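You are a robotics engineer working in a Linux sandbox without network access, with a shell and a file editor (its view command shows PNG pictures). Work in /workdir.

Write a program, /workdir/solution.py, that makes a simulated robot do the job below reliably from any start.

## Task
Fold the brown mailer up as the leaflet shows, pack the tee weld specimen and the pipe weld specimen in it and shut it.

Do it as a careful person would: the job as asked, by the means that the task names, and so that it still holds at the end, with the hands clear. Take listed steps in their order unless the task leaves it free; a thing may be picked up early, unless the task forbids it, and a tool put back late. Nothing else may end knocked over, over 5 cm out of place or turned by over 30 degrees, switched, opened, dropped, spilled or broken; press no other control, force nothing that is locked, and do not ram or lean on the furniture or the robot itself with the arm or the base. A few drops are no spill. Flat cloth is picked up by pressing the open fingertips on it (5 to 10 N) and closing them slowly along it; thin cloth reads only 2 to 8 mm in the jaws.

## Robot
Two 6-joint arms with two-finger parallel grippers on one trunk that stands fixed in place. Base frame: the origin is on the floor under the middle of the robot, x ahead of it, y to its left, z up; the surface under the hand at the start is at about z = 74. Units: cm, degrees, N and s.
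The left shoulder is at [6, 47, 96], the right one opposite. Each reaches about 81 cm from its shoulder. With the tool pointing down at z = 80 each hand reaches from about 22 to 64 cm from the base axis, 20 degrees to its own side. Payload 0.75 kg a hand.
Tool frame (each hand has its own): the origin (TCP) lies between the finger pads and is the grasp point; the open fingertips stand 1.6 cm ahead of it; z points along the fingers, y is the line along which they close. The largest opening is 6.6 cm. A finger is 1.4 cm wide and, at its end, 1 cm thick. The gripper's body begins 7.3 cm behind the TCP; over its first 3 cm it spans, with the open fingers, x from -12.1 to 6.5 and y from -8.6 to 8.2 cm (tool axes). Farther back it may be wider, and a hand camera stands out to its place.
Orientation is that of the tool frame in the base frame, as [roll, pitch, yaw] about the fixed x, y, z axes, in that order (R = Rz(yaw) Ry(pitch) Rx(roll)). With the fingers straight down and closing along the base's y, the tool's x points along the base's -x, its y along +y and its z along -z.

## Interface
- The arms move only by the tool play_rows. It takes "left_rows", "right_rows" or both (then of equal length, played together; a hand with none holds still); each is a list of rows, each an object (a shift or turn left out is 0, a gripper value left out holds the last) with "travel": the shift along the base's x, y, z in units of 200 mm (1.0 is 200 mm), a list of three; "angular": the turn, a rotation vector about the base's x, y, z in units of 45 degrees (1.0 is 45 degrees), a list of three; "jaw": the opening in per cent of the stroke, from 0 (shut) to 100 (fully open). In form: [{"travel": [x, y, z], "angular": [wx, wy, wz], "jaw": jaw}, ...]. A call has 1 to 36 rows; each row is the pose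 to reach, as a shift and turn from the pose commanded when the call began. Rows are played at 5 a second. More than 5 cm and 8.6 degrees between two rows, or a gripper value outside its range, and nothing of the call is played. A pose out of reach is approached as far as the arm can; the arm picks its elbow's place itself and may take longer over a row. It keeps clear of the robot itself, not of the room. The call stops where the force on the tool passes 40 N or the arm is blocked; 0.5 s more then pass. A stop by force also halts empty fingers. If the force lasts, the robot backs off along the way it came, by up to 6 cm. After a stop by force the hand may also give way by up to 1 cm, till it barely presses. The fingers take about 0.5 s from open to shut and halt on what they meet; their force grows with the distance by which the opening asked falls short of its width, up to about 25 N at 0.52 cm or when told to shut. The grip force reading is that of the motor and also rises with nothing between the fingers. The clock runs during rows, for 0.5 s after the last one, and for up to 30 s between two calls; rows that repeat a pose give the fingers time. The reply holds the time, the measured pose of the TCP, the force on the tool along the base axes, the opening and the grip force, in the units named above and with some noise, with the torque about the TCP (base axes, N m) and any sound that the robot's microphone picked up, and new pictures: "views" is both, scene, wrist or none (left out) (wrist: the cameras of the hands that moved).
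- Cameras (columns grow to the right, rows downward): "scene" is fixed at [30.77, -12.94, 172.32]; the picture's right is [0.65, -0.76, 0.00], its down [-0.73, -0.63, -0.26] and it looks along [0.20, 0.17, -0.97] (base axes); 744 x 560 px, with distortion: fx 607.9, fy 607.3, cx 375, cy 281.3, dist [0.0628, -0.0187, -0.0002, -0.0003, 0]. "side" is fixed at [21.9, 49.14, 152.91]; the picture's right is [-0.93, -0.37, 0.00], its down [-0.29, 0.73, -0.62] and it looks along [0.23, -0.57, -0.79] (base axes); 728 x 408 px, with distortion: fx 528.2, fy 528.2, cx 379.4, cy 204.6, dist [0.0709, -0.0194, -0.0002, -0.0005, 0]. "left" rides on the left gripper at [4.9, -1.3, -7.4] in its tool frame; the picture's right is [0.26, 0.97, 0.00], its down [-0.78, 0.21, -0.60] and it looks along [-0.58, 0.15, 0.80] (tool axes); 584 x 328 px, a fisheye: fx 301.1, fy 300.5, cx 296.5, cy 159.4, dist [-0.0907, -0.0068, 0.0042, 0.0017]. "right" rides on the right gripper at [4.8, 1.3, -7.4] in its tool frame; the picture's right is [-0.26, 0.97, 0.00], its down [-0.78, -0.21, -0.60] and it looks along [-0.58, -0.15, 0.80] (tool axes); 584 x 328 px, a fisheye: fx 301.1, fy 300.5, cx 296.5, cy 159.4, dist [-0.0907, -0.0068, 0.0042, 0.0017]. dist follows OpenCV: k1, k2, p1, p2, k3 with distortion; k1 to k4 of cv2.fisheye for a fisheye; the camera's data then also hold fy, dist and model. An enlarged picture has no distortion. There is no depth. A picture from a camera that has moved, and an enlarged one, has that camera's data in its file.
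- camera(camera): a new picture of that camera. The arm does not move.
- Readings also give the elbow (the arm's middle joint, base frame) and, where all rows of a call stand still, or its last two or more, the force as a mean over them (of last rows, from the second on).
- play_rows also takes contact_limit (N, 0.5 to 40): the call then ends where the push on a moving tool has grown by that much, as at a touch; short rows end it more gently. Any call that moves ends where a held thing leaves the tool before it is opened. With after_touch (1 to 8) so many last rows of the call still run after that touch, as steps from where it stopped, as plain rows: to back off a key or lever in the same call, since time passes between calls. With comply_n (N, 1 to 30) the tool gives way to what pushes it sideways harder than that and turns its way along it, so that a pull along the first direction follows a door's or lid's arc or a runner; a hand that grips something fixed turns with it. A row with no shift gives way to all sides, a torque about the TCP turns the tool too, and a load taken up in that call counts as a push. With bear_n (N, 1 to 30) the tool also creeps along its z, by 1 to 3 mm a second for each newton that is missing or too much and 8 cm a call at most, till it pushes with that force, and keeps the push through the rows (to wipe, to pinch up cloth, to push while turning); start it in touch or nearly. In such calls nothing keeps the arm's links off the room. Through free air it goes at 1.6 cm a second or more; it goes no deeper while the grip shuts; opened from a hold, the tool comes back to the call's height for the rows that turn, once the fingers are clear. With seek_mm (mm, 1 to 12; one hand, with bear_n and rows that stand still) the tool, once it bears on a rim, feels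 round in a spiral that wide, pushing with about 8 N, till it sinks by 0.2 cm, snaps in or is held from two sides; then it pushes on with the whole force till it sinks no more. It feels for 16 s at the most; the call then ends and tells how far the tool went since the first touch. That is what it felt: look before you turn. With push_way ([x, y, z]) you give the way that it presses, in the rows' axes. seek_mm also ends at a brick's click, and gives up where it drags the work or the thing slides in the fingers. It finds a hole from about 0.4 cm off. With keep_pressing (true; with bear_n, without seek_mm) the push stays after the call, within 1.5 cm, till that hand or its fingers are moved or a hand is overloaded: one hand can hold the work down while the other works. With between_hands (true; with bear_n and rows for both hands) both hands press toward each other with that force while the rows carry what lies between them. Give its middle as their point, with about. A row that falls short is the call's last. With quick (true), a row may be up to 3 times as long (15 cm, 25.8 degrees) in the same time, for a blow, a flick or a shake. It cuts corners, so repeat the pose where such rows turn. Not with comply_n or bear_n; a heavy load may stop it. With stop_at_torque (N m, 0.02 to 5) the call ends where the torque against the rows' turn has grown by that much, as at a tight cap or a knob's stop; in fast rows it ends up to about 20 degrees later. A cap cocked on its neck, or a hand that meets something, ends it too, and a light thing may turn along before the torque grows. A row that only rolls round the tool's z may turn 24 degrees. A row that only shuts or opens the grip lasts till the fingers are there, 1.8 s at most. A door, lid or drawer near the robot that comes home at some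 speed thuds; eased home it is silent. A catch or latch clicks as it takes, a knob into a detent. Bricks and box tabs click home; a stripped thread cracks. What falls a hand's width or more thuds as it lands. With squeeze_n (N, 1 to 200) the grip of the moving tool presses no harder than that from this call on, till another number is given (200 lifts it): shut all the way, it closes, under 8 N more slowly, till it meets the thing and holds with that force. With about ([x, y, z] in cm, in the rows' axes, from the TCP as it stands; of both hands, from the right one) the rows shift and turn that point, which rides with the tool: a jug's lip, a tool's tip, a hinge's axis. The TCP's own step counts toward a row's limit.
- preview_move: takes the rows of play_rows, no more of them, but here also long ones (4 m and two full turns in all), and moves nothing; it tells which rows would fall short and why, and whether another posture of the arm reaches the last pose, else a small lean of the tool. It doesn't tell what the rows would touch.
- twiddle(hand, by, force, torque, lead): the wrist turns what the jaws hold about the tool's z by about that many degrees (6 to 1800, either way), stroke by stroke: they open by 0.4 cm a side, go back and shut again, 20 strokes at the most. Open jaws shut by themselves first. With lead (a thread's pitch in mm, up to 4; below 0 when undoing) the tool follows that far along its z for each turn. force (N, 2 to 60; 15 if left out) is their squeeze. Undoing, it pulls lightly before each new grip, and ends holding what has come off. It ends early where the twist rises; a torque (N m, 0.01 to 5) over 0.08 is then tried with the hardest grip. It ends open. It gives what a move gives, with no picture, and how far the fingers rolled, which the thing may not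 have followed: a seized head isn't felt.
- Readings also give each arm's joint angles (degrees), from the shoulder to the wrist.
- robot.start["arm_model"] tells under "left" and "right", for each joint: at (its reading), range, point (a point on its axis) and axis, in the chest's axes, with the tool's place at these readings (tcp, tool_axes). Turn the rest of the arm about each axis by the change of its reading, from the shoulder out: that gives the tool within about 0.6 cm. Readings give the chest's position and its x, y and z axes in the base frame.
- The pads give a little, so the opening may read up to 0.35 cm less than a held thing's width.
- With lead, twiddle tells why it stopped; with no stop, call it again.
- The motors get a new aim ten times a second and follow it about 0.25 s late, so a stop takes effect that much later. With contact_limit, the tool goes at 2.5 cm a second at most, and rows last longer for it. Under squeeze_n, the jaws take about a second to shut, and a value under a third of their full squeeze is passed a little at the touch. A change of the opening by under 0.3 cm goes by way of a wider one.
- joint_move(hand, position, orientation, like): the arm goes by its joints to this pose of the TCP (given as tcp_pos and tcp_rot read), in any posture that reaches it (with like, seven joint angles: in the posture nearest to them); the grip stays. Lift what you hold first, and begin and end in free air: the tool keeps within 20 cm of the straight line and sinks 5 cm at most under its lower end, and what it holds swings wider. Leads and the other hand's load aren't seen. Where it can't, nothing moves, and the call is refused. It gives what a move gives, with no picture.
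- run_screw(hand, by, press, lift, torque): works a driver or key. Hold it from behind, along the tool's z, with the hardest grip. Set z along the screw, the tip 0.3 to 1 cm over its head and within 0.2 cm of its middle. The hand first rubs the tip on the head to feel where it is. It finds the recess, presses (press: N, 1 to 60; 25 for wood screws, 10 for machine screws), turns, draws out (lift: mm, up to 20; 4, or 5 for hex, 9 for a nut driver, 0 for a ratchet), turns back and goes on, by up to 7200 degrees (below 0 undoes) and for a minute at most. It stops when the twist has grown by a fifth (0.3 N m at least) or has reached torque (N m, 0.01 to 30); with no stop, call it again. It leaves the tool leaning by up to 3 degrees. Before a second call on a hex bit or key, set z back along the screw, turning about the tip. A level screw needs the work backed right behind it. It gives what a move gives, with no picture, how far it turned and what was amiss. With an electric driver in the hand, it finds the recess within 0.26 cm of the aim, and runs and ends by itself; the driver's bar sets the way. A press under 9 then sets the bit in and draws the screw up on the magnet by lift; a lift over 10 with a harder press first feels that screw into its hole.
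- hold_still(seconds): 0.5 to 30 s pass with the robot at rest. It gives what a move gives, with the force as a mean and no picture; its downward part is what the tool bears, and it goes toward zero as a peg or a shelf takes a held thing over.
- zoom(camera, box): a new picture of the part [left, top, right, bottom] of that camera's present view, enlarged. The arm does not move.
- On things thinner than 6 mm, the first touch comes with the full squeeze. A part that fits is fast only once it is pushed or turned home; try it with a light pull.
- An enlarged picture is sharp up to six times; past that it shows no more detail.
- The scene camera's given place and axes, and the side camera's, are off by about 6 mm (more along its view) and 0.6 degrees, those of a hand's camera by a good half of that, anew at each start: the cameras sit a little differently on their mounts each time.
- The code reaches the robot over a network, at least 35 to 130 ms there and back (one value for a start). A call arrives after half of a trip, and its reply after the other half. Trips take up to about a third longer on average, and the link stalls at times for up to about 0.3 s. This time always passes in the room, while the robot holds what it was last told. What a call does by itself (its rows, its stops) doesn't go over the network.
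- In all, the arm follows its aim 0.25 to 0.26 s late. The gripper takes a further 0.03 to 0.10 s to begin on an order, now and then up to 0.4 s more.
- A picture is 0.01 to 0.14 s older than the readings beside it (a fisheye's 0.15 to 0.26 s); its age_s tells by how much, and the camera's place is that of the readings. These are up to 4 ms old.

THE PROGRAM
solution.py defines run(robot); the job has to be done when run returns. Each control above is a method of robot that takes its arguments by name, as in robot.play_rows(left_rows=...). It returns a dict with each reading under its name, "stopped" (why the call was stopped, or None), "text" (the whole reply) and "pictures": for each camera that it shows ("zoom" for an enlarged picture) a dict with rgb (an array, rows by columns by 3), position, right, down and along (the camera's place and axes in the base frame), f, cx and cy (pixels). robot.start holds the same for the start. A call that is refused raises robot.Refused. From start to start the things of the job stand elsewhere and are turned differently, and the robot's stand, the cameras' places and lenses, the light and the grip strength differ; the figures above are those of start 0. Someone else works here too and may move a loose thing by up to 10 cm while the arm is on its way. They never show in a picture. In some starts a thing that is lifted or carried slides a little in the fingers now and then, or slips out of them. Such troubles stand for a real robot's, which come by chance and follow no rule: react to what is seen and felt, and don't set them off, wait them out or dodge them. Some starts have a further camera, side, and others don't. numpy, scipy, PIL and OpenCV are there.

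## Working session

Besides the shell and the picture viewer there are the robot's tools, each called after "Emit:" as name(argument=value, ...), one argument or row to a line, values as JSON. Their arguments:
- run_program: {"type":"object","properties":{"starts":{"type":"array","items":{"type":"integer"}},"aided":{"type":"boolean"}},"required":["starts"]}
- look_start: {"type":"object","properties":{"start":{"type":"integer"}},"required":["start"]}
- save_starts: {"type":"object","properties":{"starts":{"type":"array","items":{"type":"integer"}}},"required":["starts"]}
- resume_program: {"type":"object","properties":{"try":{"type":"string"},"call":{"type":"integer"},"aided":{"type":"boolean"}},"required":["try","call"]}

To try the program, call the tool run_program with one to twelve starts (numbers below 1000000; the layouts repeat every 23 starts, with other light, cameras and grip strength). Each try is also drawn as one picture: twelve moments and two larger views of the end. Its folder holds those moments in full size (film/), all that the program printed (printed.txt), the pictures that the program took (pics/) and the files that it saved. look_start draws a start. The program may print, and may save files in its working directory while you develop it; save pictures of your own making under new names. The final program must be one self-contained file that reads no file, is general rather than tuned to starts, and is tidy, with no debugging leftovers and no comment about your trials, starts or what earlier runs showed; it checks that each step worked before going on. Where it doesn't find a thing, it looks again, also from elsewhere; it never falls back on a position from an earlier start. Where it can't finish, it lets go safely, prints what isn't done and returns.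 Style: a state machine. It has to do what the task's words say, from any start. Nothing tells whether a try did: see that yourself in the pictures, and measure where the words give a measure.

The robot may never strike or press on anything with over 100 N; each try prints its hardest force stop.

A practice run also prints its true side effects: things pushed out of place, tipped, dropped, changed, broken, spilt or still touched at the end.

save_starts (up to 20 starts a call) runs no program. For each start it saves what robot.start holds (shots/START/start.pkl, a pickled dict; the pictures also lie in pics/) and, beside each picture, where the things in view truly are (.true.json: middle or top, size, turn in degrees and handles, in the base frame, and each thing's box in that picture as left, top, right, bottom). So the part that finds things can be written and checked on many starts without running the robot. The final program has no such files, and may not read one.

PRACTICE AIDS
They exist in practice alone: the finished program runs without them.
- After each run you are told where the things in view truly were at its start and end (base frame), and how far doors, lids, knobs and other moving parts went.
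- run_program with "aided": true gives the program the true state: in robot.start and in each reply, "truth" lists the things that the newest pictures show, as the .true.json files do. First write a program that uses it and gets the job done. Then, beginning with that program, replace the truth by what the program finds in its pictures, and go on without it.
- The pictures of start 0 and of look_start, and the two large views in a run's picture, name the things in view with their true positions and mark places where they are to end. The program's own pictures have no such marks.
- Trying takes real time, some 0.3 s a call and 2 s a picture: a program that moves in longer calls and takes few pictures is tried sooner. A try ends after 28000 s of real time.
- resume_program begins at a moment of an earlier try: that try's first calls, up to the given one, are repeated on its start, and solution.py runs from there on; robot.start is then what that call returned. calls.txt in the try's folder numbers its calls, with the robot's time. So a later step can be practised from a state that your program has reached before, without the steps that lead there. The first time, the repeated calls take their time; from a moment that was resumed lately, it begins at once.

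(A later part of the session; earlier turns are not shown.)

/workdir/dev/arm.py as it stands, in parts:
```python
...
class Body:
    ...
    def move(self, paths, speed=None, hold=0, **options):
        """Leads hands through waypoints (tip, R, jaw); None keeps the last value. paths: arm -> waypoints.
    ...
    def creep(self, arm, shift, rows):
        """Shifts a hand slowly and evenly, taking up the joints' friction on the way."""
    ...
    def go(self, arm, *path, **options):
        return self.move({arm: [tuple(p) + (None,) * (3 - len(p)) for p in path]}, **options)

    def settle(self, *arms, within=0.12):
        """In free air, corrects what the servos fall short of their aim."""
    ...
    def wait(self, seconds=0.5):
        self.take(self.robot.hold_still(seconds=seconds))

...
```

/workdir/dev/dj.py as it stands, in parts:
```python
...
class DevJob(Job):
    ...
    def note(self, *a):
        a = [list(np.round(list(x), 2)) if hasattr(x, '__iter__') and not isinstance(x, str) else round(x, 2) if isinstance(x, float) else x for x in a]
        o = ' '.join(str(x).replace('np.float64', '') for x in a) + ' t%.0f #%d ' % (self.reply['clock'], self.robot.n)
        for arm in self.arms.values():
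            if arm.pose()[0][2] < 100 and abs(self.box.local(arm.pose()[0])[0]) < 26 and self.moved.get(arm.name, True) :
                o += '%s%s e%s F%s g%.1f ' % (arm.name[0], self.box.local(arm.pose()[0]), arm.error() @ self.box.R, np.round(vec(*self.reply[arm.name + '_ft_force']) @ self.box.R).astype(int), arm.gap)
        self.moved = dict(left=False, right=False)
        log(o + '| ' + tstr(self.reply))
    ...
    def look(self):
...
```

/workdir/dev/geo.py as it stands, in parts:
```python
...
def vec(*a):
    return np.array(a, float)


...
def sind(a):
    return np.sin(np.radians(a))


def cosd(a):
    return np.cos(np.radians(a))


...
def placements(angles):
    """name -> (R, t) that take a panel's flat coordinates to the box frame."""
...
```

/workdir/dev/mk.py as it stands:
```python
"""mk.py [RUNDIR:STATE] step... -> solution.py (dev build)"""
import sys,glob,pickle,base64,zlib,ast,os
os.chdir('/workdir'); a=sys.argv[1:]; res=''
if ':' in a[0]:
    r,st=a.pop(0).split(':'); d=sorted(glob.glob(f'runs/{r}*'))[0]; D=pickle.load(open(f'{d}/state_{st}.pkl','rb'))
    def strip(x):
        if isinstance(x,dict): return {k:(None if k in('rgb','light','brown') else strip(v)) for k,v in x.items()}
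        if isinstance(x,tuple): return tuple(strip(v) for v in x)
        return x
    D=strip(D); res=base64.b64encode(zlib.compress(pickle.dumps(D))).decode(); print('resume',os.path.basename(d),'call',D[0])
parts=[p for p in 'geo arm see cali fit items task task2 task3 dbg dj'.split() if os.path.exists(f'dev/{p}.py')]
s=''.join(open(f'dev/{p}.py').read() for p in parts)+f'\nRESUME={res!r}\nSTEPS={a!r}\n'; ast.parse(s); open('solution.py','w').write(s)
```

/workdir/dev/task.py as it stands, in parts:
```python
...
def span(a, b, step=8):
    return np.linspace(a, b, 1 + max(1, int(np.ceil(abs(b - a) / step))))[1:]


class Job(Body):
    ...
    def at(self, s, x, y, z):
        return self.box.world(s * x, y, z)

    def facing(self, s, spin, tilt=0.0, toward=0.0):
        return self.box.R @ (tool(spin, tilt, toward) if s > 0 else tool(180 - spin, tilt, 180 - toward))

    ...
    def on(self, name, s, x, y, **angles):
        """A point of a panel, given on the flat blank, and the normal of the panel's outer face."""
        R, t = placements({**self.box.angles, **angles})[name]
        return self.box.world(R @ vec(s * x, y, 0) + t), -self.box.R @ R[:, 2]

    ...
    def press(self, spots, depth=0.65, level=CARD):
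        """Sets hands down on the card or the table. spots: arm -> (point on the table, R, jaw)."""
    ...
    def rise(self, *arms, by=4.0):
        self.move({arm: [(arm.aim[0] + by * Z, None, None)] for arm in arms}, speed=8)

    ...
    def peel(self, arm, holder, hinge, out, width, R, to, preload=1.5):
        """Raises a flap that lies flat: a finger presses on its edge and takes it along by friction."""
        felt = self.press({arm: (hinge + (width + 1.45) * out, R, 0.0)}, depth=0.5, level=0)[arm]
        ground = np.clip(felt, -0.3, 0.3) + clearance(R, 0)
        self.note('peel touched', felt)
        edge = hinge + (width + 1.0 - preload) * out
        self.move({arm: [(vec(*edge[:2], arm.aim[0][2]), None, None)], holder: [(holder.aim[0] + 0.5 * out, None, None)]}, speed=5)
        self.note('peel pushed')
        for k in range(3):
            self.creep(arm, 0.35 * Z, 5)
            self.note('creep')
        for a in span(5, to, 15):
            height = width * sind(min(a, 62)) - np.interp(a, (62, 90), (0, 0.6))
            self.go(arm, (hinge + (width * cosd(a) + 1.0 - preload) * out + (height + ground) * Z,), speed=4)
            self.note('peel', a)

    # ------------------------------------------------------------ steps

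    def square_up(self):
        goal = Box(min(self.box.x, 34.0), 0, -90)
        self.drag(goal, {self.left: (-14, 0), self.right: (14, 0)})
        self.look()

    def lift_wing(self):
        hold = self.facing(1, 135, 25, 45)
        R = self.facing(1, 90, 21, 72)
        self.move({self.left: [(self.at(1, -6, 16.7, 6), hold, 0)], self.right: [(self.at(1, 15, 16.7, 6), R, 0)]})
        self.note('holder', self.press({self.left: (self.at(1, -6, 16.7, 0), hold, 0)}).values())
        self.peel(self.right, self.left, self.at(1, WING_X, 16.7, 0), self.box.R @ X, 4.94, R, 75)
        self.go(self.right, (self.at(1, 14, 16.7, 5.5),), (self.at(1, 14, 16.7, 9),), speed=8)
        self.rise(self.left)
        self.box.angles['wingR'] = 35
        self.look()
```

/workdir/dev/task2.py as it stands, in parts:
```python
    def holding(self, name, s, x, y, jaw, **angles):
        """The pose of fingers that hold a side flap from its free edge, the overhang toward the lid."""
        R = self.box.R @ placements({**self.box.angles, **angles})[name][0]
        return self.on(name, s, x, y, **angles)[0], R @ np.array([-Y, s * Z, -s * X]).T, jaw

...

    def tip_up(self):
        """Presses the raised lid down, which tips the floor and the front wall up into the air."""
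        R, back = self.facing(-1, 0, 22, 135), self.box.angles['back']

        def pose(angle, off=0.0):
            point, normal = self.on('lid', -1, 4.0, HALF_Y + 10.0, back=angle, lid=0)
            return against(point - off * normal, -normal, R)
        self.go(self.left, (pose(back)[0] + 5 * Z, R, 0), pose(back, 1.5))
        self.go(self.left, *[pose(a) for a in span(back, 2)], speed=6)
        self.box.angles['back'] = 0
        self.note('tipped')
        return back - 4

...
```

```bash
cd /workdir; python3 - <<'EOF'
s=open('dev/task2.py').read()
a=s.index("    def holding("); b=s.index("    def tip_up")
s=s[:a]+'''    def wing_grip(self, back, wing, lead=0.0, play=0.0, out=0.0):
        """Fingers astride the right wing's edge; they are steeper than the wing by lead."""
        edge = self.on('wingR', 1, 13.15, 17.0, back=back, lid=0, wingR=wing)[0]
        R = self.box.R @ placements({'back': back, 'wingR': wing + lead})['wingR'][0]
        across = 2.1 * sind(lead) / cosd(lead)
        return edge + R @ vec(out - 2.1, 0, across / 2), R @ np.array([-Y, Z, -X]).T, across + 2 * play

    def lift_lid(self, most=86):
        hold, spot = self.facing(-1, 70, 35, 100), self.at(-1, 3, 1, 0)
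        wing = self.box.angles['wingR']
        lead = max(54 - wing, 0)
        start = self.wing_grip(0, wing, lead, 1.2, 4.5)
        self.move({self.left: [(spot + 8 * Z, hold, 0)], self.right: [(start[0] + 5 * Z, *start[1:]), start]})
        self.note('holder', self.press({self.left: (spot, hold, 0)}).values())
        self.settle(self.right)
        self.go(self.right, self.wing_grip(0, wing, lead, 1.2), self.wing_grip(0, wing, lead, 0.3), speed=5)
        self.go(self.right, *[self.wing_grip(0, wing + a, lead - a, 0.3) for a in span(0, lead)],
                self.wing_grip(0, wing + lead), speed=2, hold=2, squeeze_n=12)
        self.note('wing gripped')
        for a, b in ((0, 15), (15, 40), (40, 65), (65, most)):
            self.go(self.right, *[self.wing_grip(c, np.interp(c, (8, 70), (wing + lead, -16))) for c in span(a, b, 5)], speed=12)
            self.box.angles.update(back=b, wingR=np.interp(b, (8, 70), (wing + lead, -16)))
            self.note('lid', b)
        self.wait(8)
        self.go(self.right, *[self.wing_grip(c, -3) for c in span(most, 54)], speed=12)
        self.box.angles.update(back=50, wingR=0)
        self.go(self.right, self.wing_grip(53, -3, 0, 1.3), self.wing_grip(53, -3, 0, 1.3, 6), speed=12, squeeze_n=200)
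        self.note('let go')
        self.rise(self.left, by=8)
        self.look()

'''+s[b:]
open('dev/task2.py','w').write(s)
s=open('dev/task.py').read()
a=s.index("        for k in range(3):\n            self.creep"); b=s.index("    # ------------------------------------------------------------ steps")
s=s[:a]+'''        for k in range(2):
            self.creep(arm, 0.5 * Z, 6)
            self.note('creep')
        for a in span(8, to, 15):
            height = width * sind(min(a, 58))
            inward = np.interp(a, (30, 75), (preload, 0.2))
            self.go(arm, (hinge + (width * cosd(a) + 1.0 - inward) * out + (height + ground) * Z,), speed=5)
            self.note('peel', a)

'''+s[b:]
s=s.replace("""4.94, R, 75)
        self.go(self.right, (self.at(1, 14, 16.7, 5.5),), (self.at(1, 14, 16.7, 9),), speed=8)""","""4.94, R, 88)
        self.wait(4)
        self.go(self.right, (self.at(1, 14, 16.7, 5.0),), (self.at(1, 14, 16.7, 9),), speed=8)""").replace("['wingR'] = 35","['wingR'] = 46")
open('dev/task.py','w').write(s)
EOF
python3 dev/mk.py 017:square_up lift_wing lift_lid raise_front "hold_flap(-1)" set_front set_back "fold_ear(1,'back')" "fold_ear(1,'front')" "unhold(-1)"; python3 dev/mock.py 14; tail -3 w/mock/log.txt | cut -c1-200
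```

```text
resume 017_start14 call 77
calls 184 pictures 12 time 223

lift_wing: l.rail/r.rail 1.8#93(1.0); 
lift_lid: l.bulky/lid 0.5#112(1.0); r.tip/wingR -0.6#114(1.0); 
raise_front: r.tip/front -0.3#130(0.9); r.root/front 0.1#131(1.0); 
set_back: r.rail/wingR -0.2#161(1.0); 
fold_ear(1,'back'): r.tip/bearR -0.0#164(0.3); 
== done fold_ear_1_'front' call 178 t 215.29999999999998
LOOK #184 (36.5, -0.2, 74.1, -88.0, 0) front=88 back=88 fearR=90 bearR=90
== done unhold_-1 call 184 t 223.39999999999998
```

```bash
cd /workdir && ls && ls dev && wc -l dev/*.py
```

```text
dev
pics
runs
shots
solution.py
start0
w
arm.py
cal.py
cal2.py
cal3.py
cal4.py
cal5.py
cali.py
clear.py
dbg.py
dj.py
e1.py
e2.py
e3.py
e4.py
geo.py
grip.py
l.sh
lay.py
lib0.py
mk.py
mk.sh
mock.py
mont.py
reach.py
search.py
see.py
t_cal.py
t_find.py
t_grip.py
t_lag.py
t_look.py
task.py
task2.py
  252 dev/arm.py
   56 dev/cal.py
   46 dev/cal2.py
   36 dev/cal3.py
   33 dev/cal4.py
   24 dev/cal5.py
   71 dev/cali.py
   39 dev/clear.py
   23 dev/dbg.py
   86 dev/dj.py
   20 dev/e1.py
   21 dev/e2.py
   20 dev/e3.py
   25 dev/e4.py
  211 dev/geo.py
   14 dev/grip.py
   15 dev/lay.py
  109 dev/lib0.py
   12 dev/mk.py
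   56 dev/mock.py
   17 dev/mont.py
   13 dev/reach.py
   58 dev/search.py
  132 dev/see.py
   24 dev/t_cal.py
    9 dev/t_find.py
   15 dev/t_grip.py
   16 dev/t_lag.py
    5 dev/t_look.py
  160 dev/task.py
  156 dev/task2.py
 1774 total
```

```bash
cd /workdir && cat dev/geo.py dev/arm.py
```

```text
import time
import cv2
import numpy as np
from scipy.optimize import least_squares
from scipy.spatial.transform import Rotation

HANDS = ('left', 'right')
TABLE = 74.0
EYE = np.eye(3)
X, Y, Z = EYE


# ---------------------------------------------------------------- geometry

def vec(*a):
    return np.array(a, float)


def unit(v):
    v = np.asarray(v, float)
    return v / np.linalg.norm(v)


def rot(axis, degrees):
    """Rotation about a unit axis."""
    x, y, z = axis
    K = np.array([[0, -z, y], [z, 0, -x], [-y, x, 0]])
    a = np.radians(degrees)
    return EYE + np.sin(a) * K + (1 - np.cos(a)) * (K @ K)


def rot_of(v):
    return Rotation.from_rotvec(v).as_matrix()


def rotvec(R):
    return Rotation.from_matrix(R).as_rotvec()


def from_euler(angles):
    return Rotation.from_euler('xyz', angles, degrees=True).as_matrix()


def sind(a):
    return np.sin(np.radians(a))


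def cosd(a):
    return np.cos(np.radians(a))


def wrap(a):
    return (a + 180.0) % 360.0 - 180.0


class View:
    """A picture with its camera; the pose (position, axes) may be corrected."""

    def __init__(self, picture):
        self.rgb = picture['rgb']
        self.h, self.w = self.rgb.shape[:2]
        self.position = vec(*picture['position'])
        axes = np.array([picture['right'], picture['down'], picture['along']], float).T
        u, _, vt = np.linalg.svd(axes)
        self.axes = u @ vt
        self.f = vec(picture['f'], picture.get('fy') or picture['f'])
        self.c = vec(picture['cx'], picture['cy'])
        self.fisheye = picture.get('model') == 'fisheye'
        self.dist = picture.get('dist')

    def pixels(self, d):
        """Pixels of points given in the camera's axes."""
        k = self.dist
        if self.fisheye:
            r = np.maximum(np.hypot(d[..., 0], d[..., 1]), 1e-9)
            t = np.minimum(np.arctan2(r, d[..., 2]), 1.7)
            t2 = t * t
            s = t * (1 + t2 * (k[0] + t2 * (k[1] + t2 * (k[2] + t2 * k[3])))) / r
        else:
            s = 1 / np.maximum(d[..., 2], 0.5)
            if k is not None:
                r2 = np.minimum((d[..., 0] ** 2 + d[..., 1] ** 2) * s * s, 1.5)
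                s = s * (1 + r2 * (k[0] + r2 * (k[1] + r2 * k[4])))
        return self.c + self.f * d[..., :2] * s[..., None]

    def project(self, points):
        return self.pixels((np.asarray(points, float) - self.position) @ self.axes)

    def rays(self, pixels):
        """Unit directions, in the base frame, of the rays through pixels."""
        m = (np.asarray(pixels, float) - self.c) / self.f
        rd = np.maximum(np.linalg.norm(m, axis=-1), 1e-9)
        k, r = self.dist, rd
        for _ in range(8 if k is not None else 0):
            r2 = r * r
            last = r2 * (k[2] + r2 * k[3]) if self.fisheye else r2 * k[4]
            r = rd / (1 + r2 * (k[0] + r2 * (k[1] + last)))
        t = r if self.fisheye else np.arctan(r)
        d = np.concatenate([m * (np.sin(t) / rd)[..., None], np.cos(t)[..., None]], -1)
        return d @ self.axes.T

    def on_plane(self, pixels, z):
        d = self.rays(pixels)
        return self.position + d * ((z - self.position[2]) / np.minimum(d[..., 2], -1e-3))[..., None]

    def inside(self, pixels, margin=0):
        return ((pixels[..., 0] >= margin) & (pixels[..., 0] <= self.w - 1 - margin)
                & (pixels[..., 1] >= margin) & (pixels[..., 1] <= self.h - 1 - margin))


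def sample(image, pixels):
    p = np.asarray(pixels, np.float32)
    flat = p.reshape(-1, p.shape[-2], 2) if p.ndim > 2 else p[None]
    out = cv2.remap(image, flat[..., 0], flat[..., 1], cv2.INTER_LINEAR, borderMode=cv2.BORDER_REPLICATE)
    return out.reshape(p.shape[:-1] + image.shape[2:])


# ---------------------------------------------------------------- the mailer's blank
# Box frame: origin on the table under the floor's middle, x along the floor's long side, y toward the lid.

CARD = 0.15
HALF_X, HALF_Y, WALL, LID = 9.34, 5.14, 5.9, 9.96
EAR_X, WING_X = 9.0, 8.21
SIDES = (('R', 1), ('L', -1))


def make_panels():
    """name -> (parent, hinge point, hinge axis, outline); a positive angle folds up and inward."""
    def both(half):
        return half + [(-x, y) for x, y in half[::-1]]

    def arc(cx, cy, r, a0, a1, n):
        return [(cx + r * cosd(a), cy + r * sind(a)) for a in np.linspace(a0, a1, n)]

    panels = {
        'floor': (None, None, None, both([(9.34, -5.14), (9.34, 5.14)])),
        'front': ('floor', (0, -5.14), -X, [(-9.0, -5.14), (-9.0, -11.0)] + arc(0, -11.0, 1.1, 180, 0, 5)
                  + [(9.0, -11.0), (9.0, -5.14)]),
        'back': ('floor', (0, 5.14), X, both([(9.0, 5.14), (9.0, 11.04)])),
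        'lid': ('back', (0, 11.04), X, both([(8.21, 11.04), (8.21, 21.0)])),
        'tuck': ('lid', (0, 21.0), X, both([(7.74, 21.0)] + arc(5.54, 23.97, 2.2, 0, 90, 4))),
    }
    ear = [(9.0, 5.47), (13.3, 5.47), (13.72, 5.9), (13.72, 9.22), (11.25, 10.66), (9.0, 10.83)]
    wing = [(8.21, 11.33), (9.05, 11.43), (9.87, 11.78), (10.5, 12.2), (11.6, 13.25), (12.42, 14.3),
            (13.15, 15.52), (13.15, 18.48), (8.21, 20.33)]
    inner = [(15.89, -4.83), (21.6, -4.53), (21.6, -1.0), (21.9, -0.75), (21.9, 0.75), (21.6, 1.0),
             (21.6, 4.53), (15.89, 4.83)]
    for name, s in SIDES:
        def side(parent, x, outline, flip=1):
            return parent, (s * x, 0), -s * Y, [(s * a, flip * b) for a, b in outline][::s * flip]
        panels['fear' + name] = side('front', 9.0, ear, -1)
        panels['bear' + name] = side('back', 9.0, ear)
        panels['wing' + name] = side('lid', 8.21, wing)
        panels['outer' + name] = side('floor', 9.34, [(9.34, -5.28), (15.23, -5.28), (15.23, 5.28), (9.34, 5.28)])
        panels['top' + name] = side('outer' + name, 15.23, [(15.23, -4.87), (15.89, -4.87), (15.89, 4.87), (15.23, 4.87)])
        panels['inner' + name] = side('top' + name, 15.89, inner)
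    return panels


PANELS = make_panels()
NAMES = list(PANELS)
MID = 0.09


def placements(angles):
    """name -> (R, t) that take a panel's flat coordinates to the box frame."""
    out = {}
    for name, (parent, point, axis, _) in PANELS.items():
        if parent is None:
            out[name] = (EYE, vec(0, 0, MID))
            continue
        Rp, tp = out[parent]
        R = rot(axis, angles.get(name, 0.0))
        p = vec(*point, 0)
        out[name] = (Rp @ R, tp + Rp @ (p - R @ p))
    return out


def edge_points(outline, spacing):
    """Points along an outline with their outward normals."""
    points, normals = [], []
    poly = np.array(outline, float)
    for a, b in zip(poly, np.roll(poly, -1, 0)):
        length = np.linalg.norm(b - a)
        n = max(1, int(round(length / spacing)))
        d = (b - a) / length
        for f in (np.arange(n) + 0.5) / n:
            points.append([*(a + (b - a) * f), 0])
            normals.append([d[1], -d[0], 0])
    return np.array(points), np.array(normals)


def within(outline, points):
    """Which of the plane's points lie inside an outline."""
    a = np.array(outline, float)
    b = np.roll(a, -1, 0)
    x, y = points[:, :1], points[:, 1:2]
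    crosses = (a[:, 1] > y) != (b[:, 1] > y)
    at = a[:, 0] + (y - a[:, 1]) * (b[:, 0] - a[:, 0]) / np.where(b[:, 1] == a[:, 1], 1e-9, b[:, 1] - a[:, 1])
    return (crosses & (x < at)).sum(1) % 2 == 1


def flat_rim(spacing):
    """The flat blank's outer edge: points and normals."""
    parts = [edge_points(p[3], spacing) for p in PANELS.values()]
    points, normals = (np.concatenate(a) for a in zip(*parts))
    free = np.ones(len(points), bool)
    for panel in PANELS.values():
        for d in (0.1, 0.5, 0.9):
            free &= ~within(panel[3], points + d * normals)
    return points[free], normals[free]


# ---------------------------------------------------------------- arms
# A hand's pose is (tip, R): the point between the fingers' ends and the tool's axes, both as they truly are.

JOINTS = [0, 1, 3, 4, 5, 6]
HOME = vec(55, 20, 75, 0, 85, 55)
TIP = 1.6
STROKE = 6.6
DOWN = np.diag([-1.0, 1.0, -1.0])


class Trouble(Exception):
    """A step could not be carried out as planned."""


class Arm:
    """Kinematics of one arm, with the errors of its readings and of its servos."""

    def __init__(self, name, start):
        self.name = name
        self.side = 1 if name == 'left' else -1
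        model = start['arm_model'][name]
        origin, axes = vec(*start['chest position']), np.array(start['chest axes'], float).T
        self.axes = np.array([unit(axes @ model['axis'][j]) for j in JOINTS])
        self.points = np.array([origin + axes @ model['point'][j] for j in JOINTS])
        self.q0 = vec(*model['at'])[JOINTS]
        self.low, self.high = np.array(model['range'], float)[JOINTS].T
        u, _, vt = np.linalg.svd(axes @ np.array(model['tool_axes'], float).T)
        self.R0 = u @ vt
        self.tip0 = origin + axes @ model['tcp'] + TIP * self.R0[:, 2]
        self.offset = np.zeros(6)                   # true minus read joint angles
        self.mount = np.zeros(6)                    # error of the hand camera's place, tool axes
        self.lift = 0.0                             # error of the tip's height, as felt on the table
        self.way = np.zeros(6)                      # the way each joint last turned
        self.trim = np.zeros(6)                     # what the servo model leaves over, here and now
        self.jaw = STROKE
        self.take(start)
        self.order = self.read
        self.rest_here()

    def take(self, reply):
        R = from_euler(reply[self.name + '_tcp_rot'])
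        self.read = (vec(*reply[self.name + '_tcp_pos']) + TIP * R[:, 2], R)
        self.q = vec(*reply[self.name + '_joint angles'])[JOINTS]
        self.gap = reply[self.name + '_finger_gap']

    def rest_here(self):
        self.aim_q = self.q + self.offset
        self.aim = self.pose()

    def chain(self, q):
        """Tip, tool axes, and each joint's axis and a point on it."""
        R, t = EYE, np.zeros(3)
        axes, points = np.empty((6, 3)), np.empty((6, 3))
        for j in range(6):
            axes[j], points[j] = R @ self.axes[j], R @ self.points[j] + t
            R = R @ rot(self.axes[j], q[j] - self.q0[j])
            t = points[j] - R @ self.points[j]
        return R @ self.tip0 + t, R @ self.R0, axes, points

    def correction(self, q, offset):
        """The rigid move (R, t) that takes a read place of the hand to the true one."""
        p0, R0 = self.chain(q)[:2]
        p1, R1 = self.chain(q + offset)[:2]
        D = R1 @ R0.T
        return D, p1 - D @ p0

    def pose(self):
        D, t = self.correction(self.q, self.offset)
        return D @ self.read[0] + t + self.lift * Z, D @ self.read[1]

    def solve(self, tip, R, seed=None, margin=1.0):
        """True joint angles for a pose, or None where it is out of reach."""
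        q = (self.aim_q if seed is None else seed).copy()
        for _ in range(40):
            p, Rq, axes, points = self.chain(q)
            error = np.r_[tip - self.lift * Z - p, 15 * rotvec(R @ Rq.T)]
            if np.abs(error).max() < 0.003:
                if seed is HOME:
                    q[3:] = wrap(q[3:] if q[4] > 0 else q[3:] * (1, -1, 1) + (180, 0, 180))
                    return self.solve(tip, R, q, margin)
                read = q - self.offset
                ok = np.all(read > self.low + margin) and np.all(read < self.high - margin) and read[2] > 20
                return q if ok else None
            J = np.r_[np.cross(axes, p - points).T, 15 * axes.T]
            step = np.degrees(np.linalg.solve(J.T @ J + 0.05 * np.eye(6), J.T @ error))
            q += step * min(1, 20 / np.abs(step).max())
        return None

    def weight(self, q):
        """Rough torque of the arm's own weight about each joint, N m."""
        p, R, axes, points = self.chain(q)
        masses = ((0.8, (points[1] + points[2]) / 2, 1), (0.45, (points[2] + points[3]) / 2, 2),
                  (0.4, (points[3] + points[4]) / 2, 3), (0.7, p + R @ vec(-1, 0, -11.6), 5))
        torque = np.zeros(6)
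        for m, centre, last in masses:
            n = last + 1
            torque[:n] += (axes[:n] * np.cross(centre - points[:n], -0.098 * m * Z)).sum(1)
        return torque

    def order_for(self, q, way):
        """The pose to command so that the joints truly come to rest at q."""
        load = self.weight(q)
        sag = vec(0, 0.43, 0, 0, 0, 0) + vec(0, 0.09, 0.17, 0.15, 0.3, 0) * load
        friction = vec(0.1, 0.03, 0, 0.05, 0.1, 0.12) + vec(0, 0.1, 0.11, 0.2, 0.2, 0) * np.abs(load)
        return self.chain(q - self.offset - sag + friction * way + self.trim)[:2]

    def error(self):
        return self.pose()[0] - self.aim[0]

    def between(self, a, b, f):
        """The stop a share f along a leg: the tip goes straight and the wrist's joints turn evenly."""
        tip, jaw, q = (a[i] + f * (b[i] - a[i]) for i in (0, 2, 3))
        for _ in range(12):
            p, R, axes, points = self.chain(q)
            error = tip - self.lift * Z - p
            if np.abs(error).max() < 0.003:
                return tip, R, jaw, q
            q[:3] += np.clip(np.degrees(np.linalg.solve(np.cross(axes[:3], p - points[:3]).T, error)), -10, 10)
        raise Trouble('the %s hand cannot pass %s' % (self.name, np.round(tip, 1)))


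class Body:
    """Both arms and the cameras."""

    def __init__(self, robot):
        self.robot = robot
        self.reply = robot.start
        self.arms = {h: Arm(h, robot.start) for h in HANDS}
        self.left, self.right = self.arms['left'], self.arms['right']

    def take(self, reply):
        self.reply = reply
        for arm in self.arms.values():
            arm.take(reply)
        return reply

    def jump(self, arm, tip, R):
        """Go by the joints to a pose in free air; this also fixes the commanded pose anew."""
        q = arm.solve(tip, R, HOME)
        if q is None:
            raise Trouble('the %s hand cannot reach its place' % arm.name)
        arm.trim[:] = 0
        arm.way = np.sign(q - arm.aim_q)
        p, Ro = arm.order_for(q, arm.way)
        self.take(self.robot.joint_move(
            hand=arm.name, position=(p - TIP * Ro[:, 2]).tolist(), like=np.insert(q, 2, 0).tolist(),
            orientation=Rotation.from_matrix(Ro).as_euler('xyz', degrees=True).tolist()))
        arm.order, arm.aim, arm.aim_q = (p, Ro), (tip, R), q
        if self.reply['stopped']:
            arm.order = arm.read
            arm.rest_here()
            raise Trouble('the %s arm was stopped on its way' % arm.name)

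    def move(self, paths, speed=None, hold=0, **options):
        """Leads hands through waypoints (tip, R, jaw); None keeps the last value. paths: arm -> waypoints.

        Without a speed it is a move through free air, on which the wrist may unwind.
        """
        keys = {}
        for arm, path in paths.items():
            keys[arm] = [(*arm.aim, arm.jaw, arm.aim_q)]
            for point in path:
                last = keys[arm][-1]
                tip, R, jaw = (old if new is None else new for new, old in zip(point, last))
                q = arm.solve(tip, R, last[3] if speed else HOME)
                if q is None:
                    raise Trouble('the %s hand cannot reach %s' % (arm.name, np.round(tip, 1)))
                keys[arm].append((tip, R, jaw, q))
        speed = speed or 16.0
        stops = {arm: [] for arm in keys}
        for i in range(1, max(len(k) for k in keys.values())):
            ends = {arm: [k[min(j, len(k) - 1)] for j in (i - 1, i)] for arm, k in keys.items()}
            need = 1
            for arm, (a, b) in ends.items():
                axes = [arm.chain(a[3] + f * (b[3] - a[3]))[1] for f in np.linspace(0, 1, 7)]
                turn = 6 * max(np.degrees(np.linalg.norm(rotvec(B @ A.T))) for A, B in zip(axes, axes[1:]))
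                need = max(need, np.linalg.norm(b[0] - a[0]) / (speed / 5), abs(b[2] - a[2]) / (speed / 4),
                           turn / min(speed / 2, 7.0), np.abs(b[3] - a[3]).max() / 9)
            n = int(np.ceil(need - 1e-6))
            for arm, (a, b) in ends.items():
                stops[arm] += [arm.between(a, b, (k + 1) / n) for k in range(n)]
        steps = {}
        for arm, row in stops.items():
            if np.linalg.norm(row[-1][0] - arm.aim[0]) > 12:
                arm.trim[:] = 0
            way, turned, steps[arm] = arm.way, arm.aim_q, []
            for tip, R, jaw, q in row + row[-1:] * hold:
                moved = np.abs(q - turned) > 0.05
                way, turned = np.where(moved, np.sign(q - turned), way), np.where(moved, q, turned)
                steps[arm].append((arm.order_for(q, way), jaw, (tip, R), q, way))
        return self.play(steps, **options)

    def creep(self, arm, shift, rows):
        """Shifts a hand slowly and evenly, taking up the joints' friction on the way."""
        (tip, R), q0, way0 = arm.aim, arm.aim_q, arm.way
        q = arm.solve(tip + shift, R)
        if q is None:
            raise Trouble('the %s hand cannot reach %s' % (arm.name, np.round(tip + shift, 1)))
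        way = np.where(np.abs(q - q0) > 0.05, np.sign(q - q0), way0)
        return self.play({arm: [(arm.order_for(q0 + f * (q - q0), way0 + f * (way - way0)), arm.jaw,
                                 (tip + f * shift, R), q0 + f * (q - q0), way) for f in np.linspace(0, 1, rows + 1)[1:]]})

    def play(self, steps, **options):
        count = len(next(iter(steps.values())))
        size = int(np.ceil(count / np.ceil(count / 36)))
        for i in range(0, count, size):
            rows = {}
            for arm, part in steps.items():
                p0, R0 = arm.order
                rows[arm.name + '_rows'] = [
                    dict(travel=((p - TIP * R[:, 2] - p0 + TIP * R0[:, 2]) / 20).tolist(),
                         angular=(np.degrees(rotvec(R @ R0.T)) / 45).tolist(),
                         jaw=float(np.clip(100 * jaw / STROKE, 0, 100))) for (p, R), jaw, *_ in part[i:i + size]]
            reply = self.take(self.robot.play_rows(**rows, **options))
            for arm, part in steps.items():
                arm.order, arm.jaw, arm.aim, arm.aim_q, arm.way = part[i:i + size][-1]
            if reply['stopped'] or 'out of reach' in reply['text']:
                for arm in steps:
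                    arm.rest_here()
                    arm.order = arm.read if reply['stopped'] else arm.order_for(arm.aim_q, arm.way)
                raise Trouble(reply['stopped'] or 'a pose was out of reach')
        return self.reply

    def go(self, arm, *path, **options):
        return self.move({arm: [tuple(p) + (None,) * (3 - len(p)) for p in path]}, **options)

    def settle(self, *arms, within=0.12):
        """In free air, corrects what the servos fall short of their aim."""
        self.wait()
        for _ in range(3):
            steps = {}
            for arm in arms:
                q = arm.solve(*arm.pose(), margin=-5)
                if q is None or np.linalg.norm(arm.error()) < within:
                    continue
                short = np.clip(arm.aim_q - q, -0.7, 0.7)
                short[np.abs(short) < 0.06] = 0
                arm.trim += 0.8 * short
                way = np.where(short != 0, np.sign(short), arm.way)
                steps[arm] = [(arm.order_for(arm.aim_q, way), arm.jaw, arm.aim, arm.aim_q, way)] * 3
            if not steps:
                break
            self.play(steps)

    def wait(self, seconds=0.5):
        self.take(self.robot.hold_still(seconds=seconds))

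    def picture(self, camera):
        self.seen = self.robot.camera(camera=camera)
        return self.seen['pictures'][camera]
```

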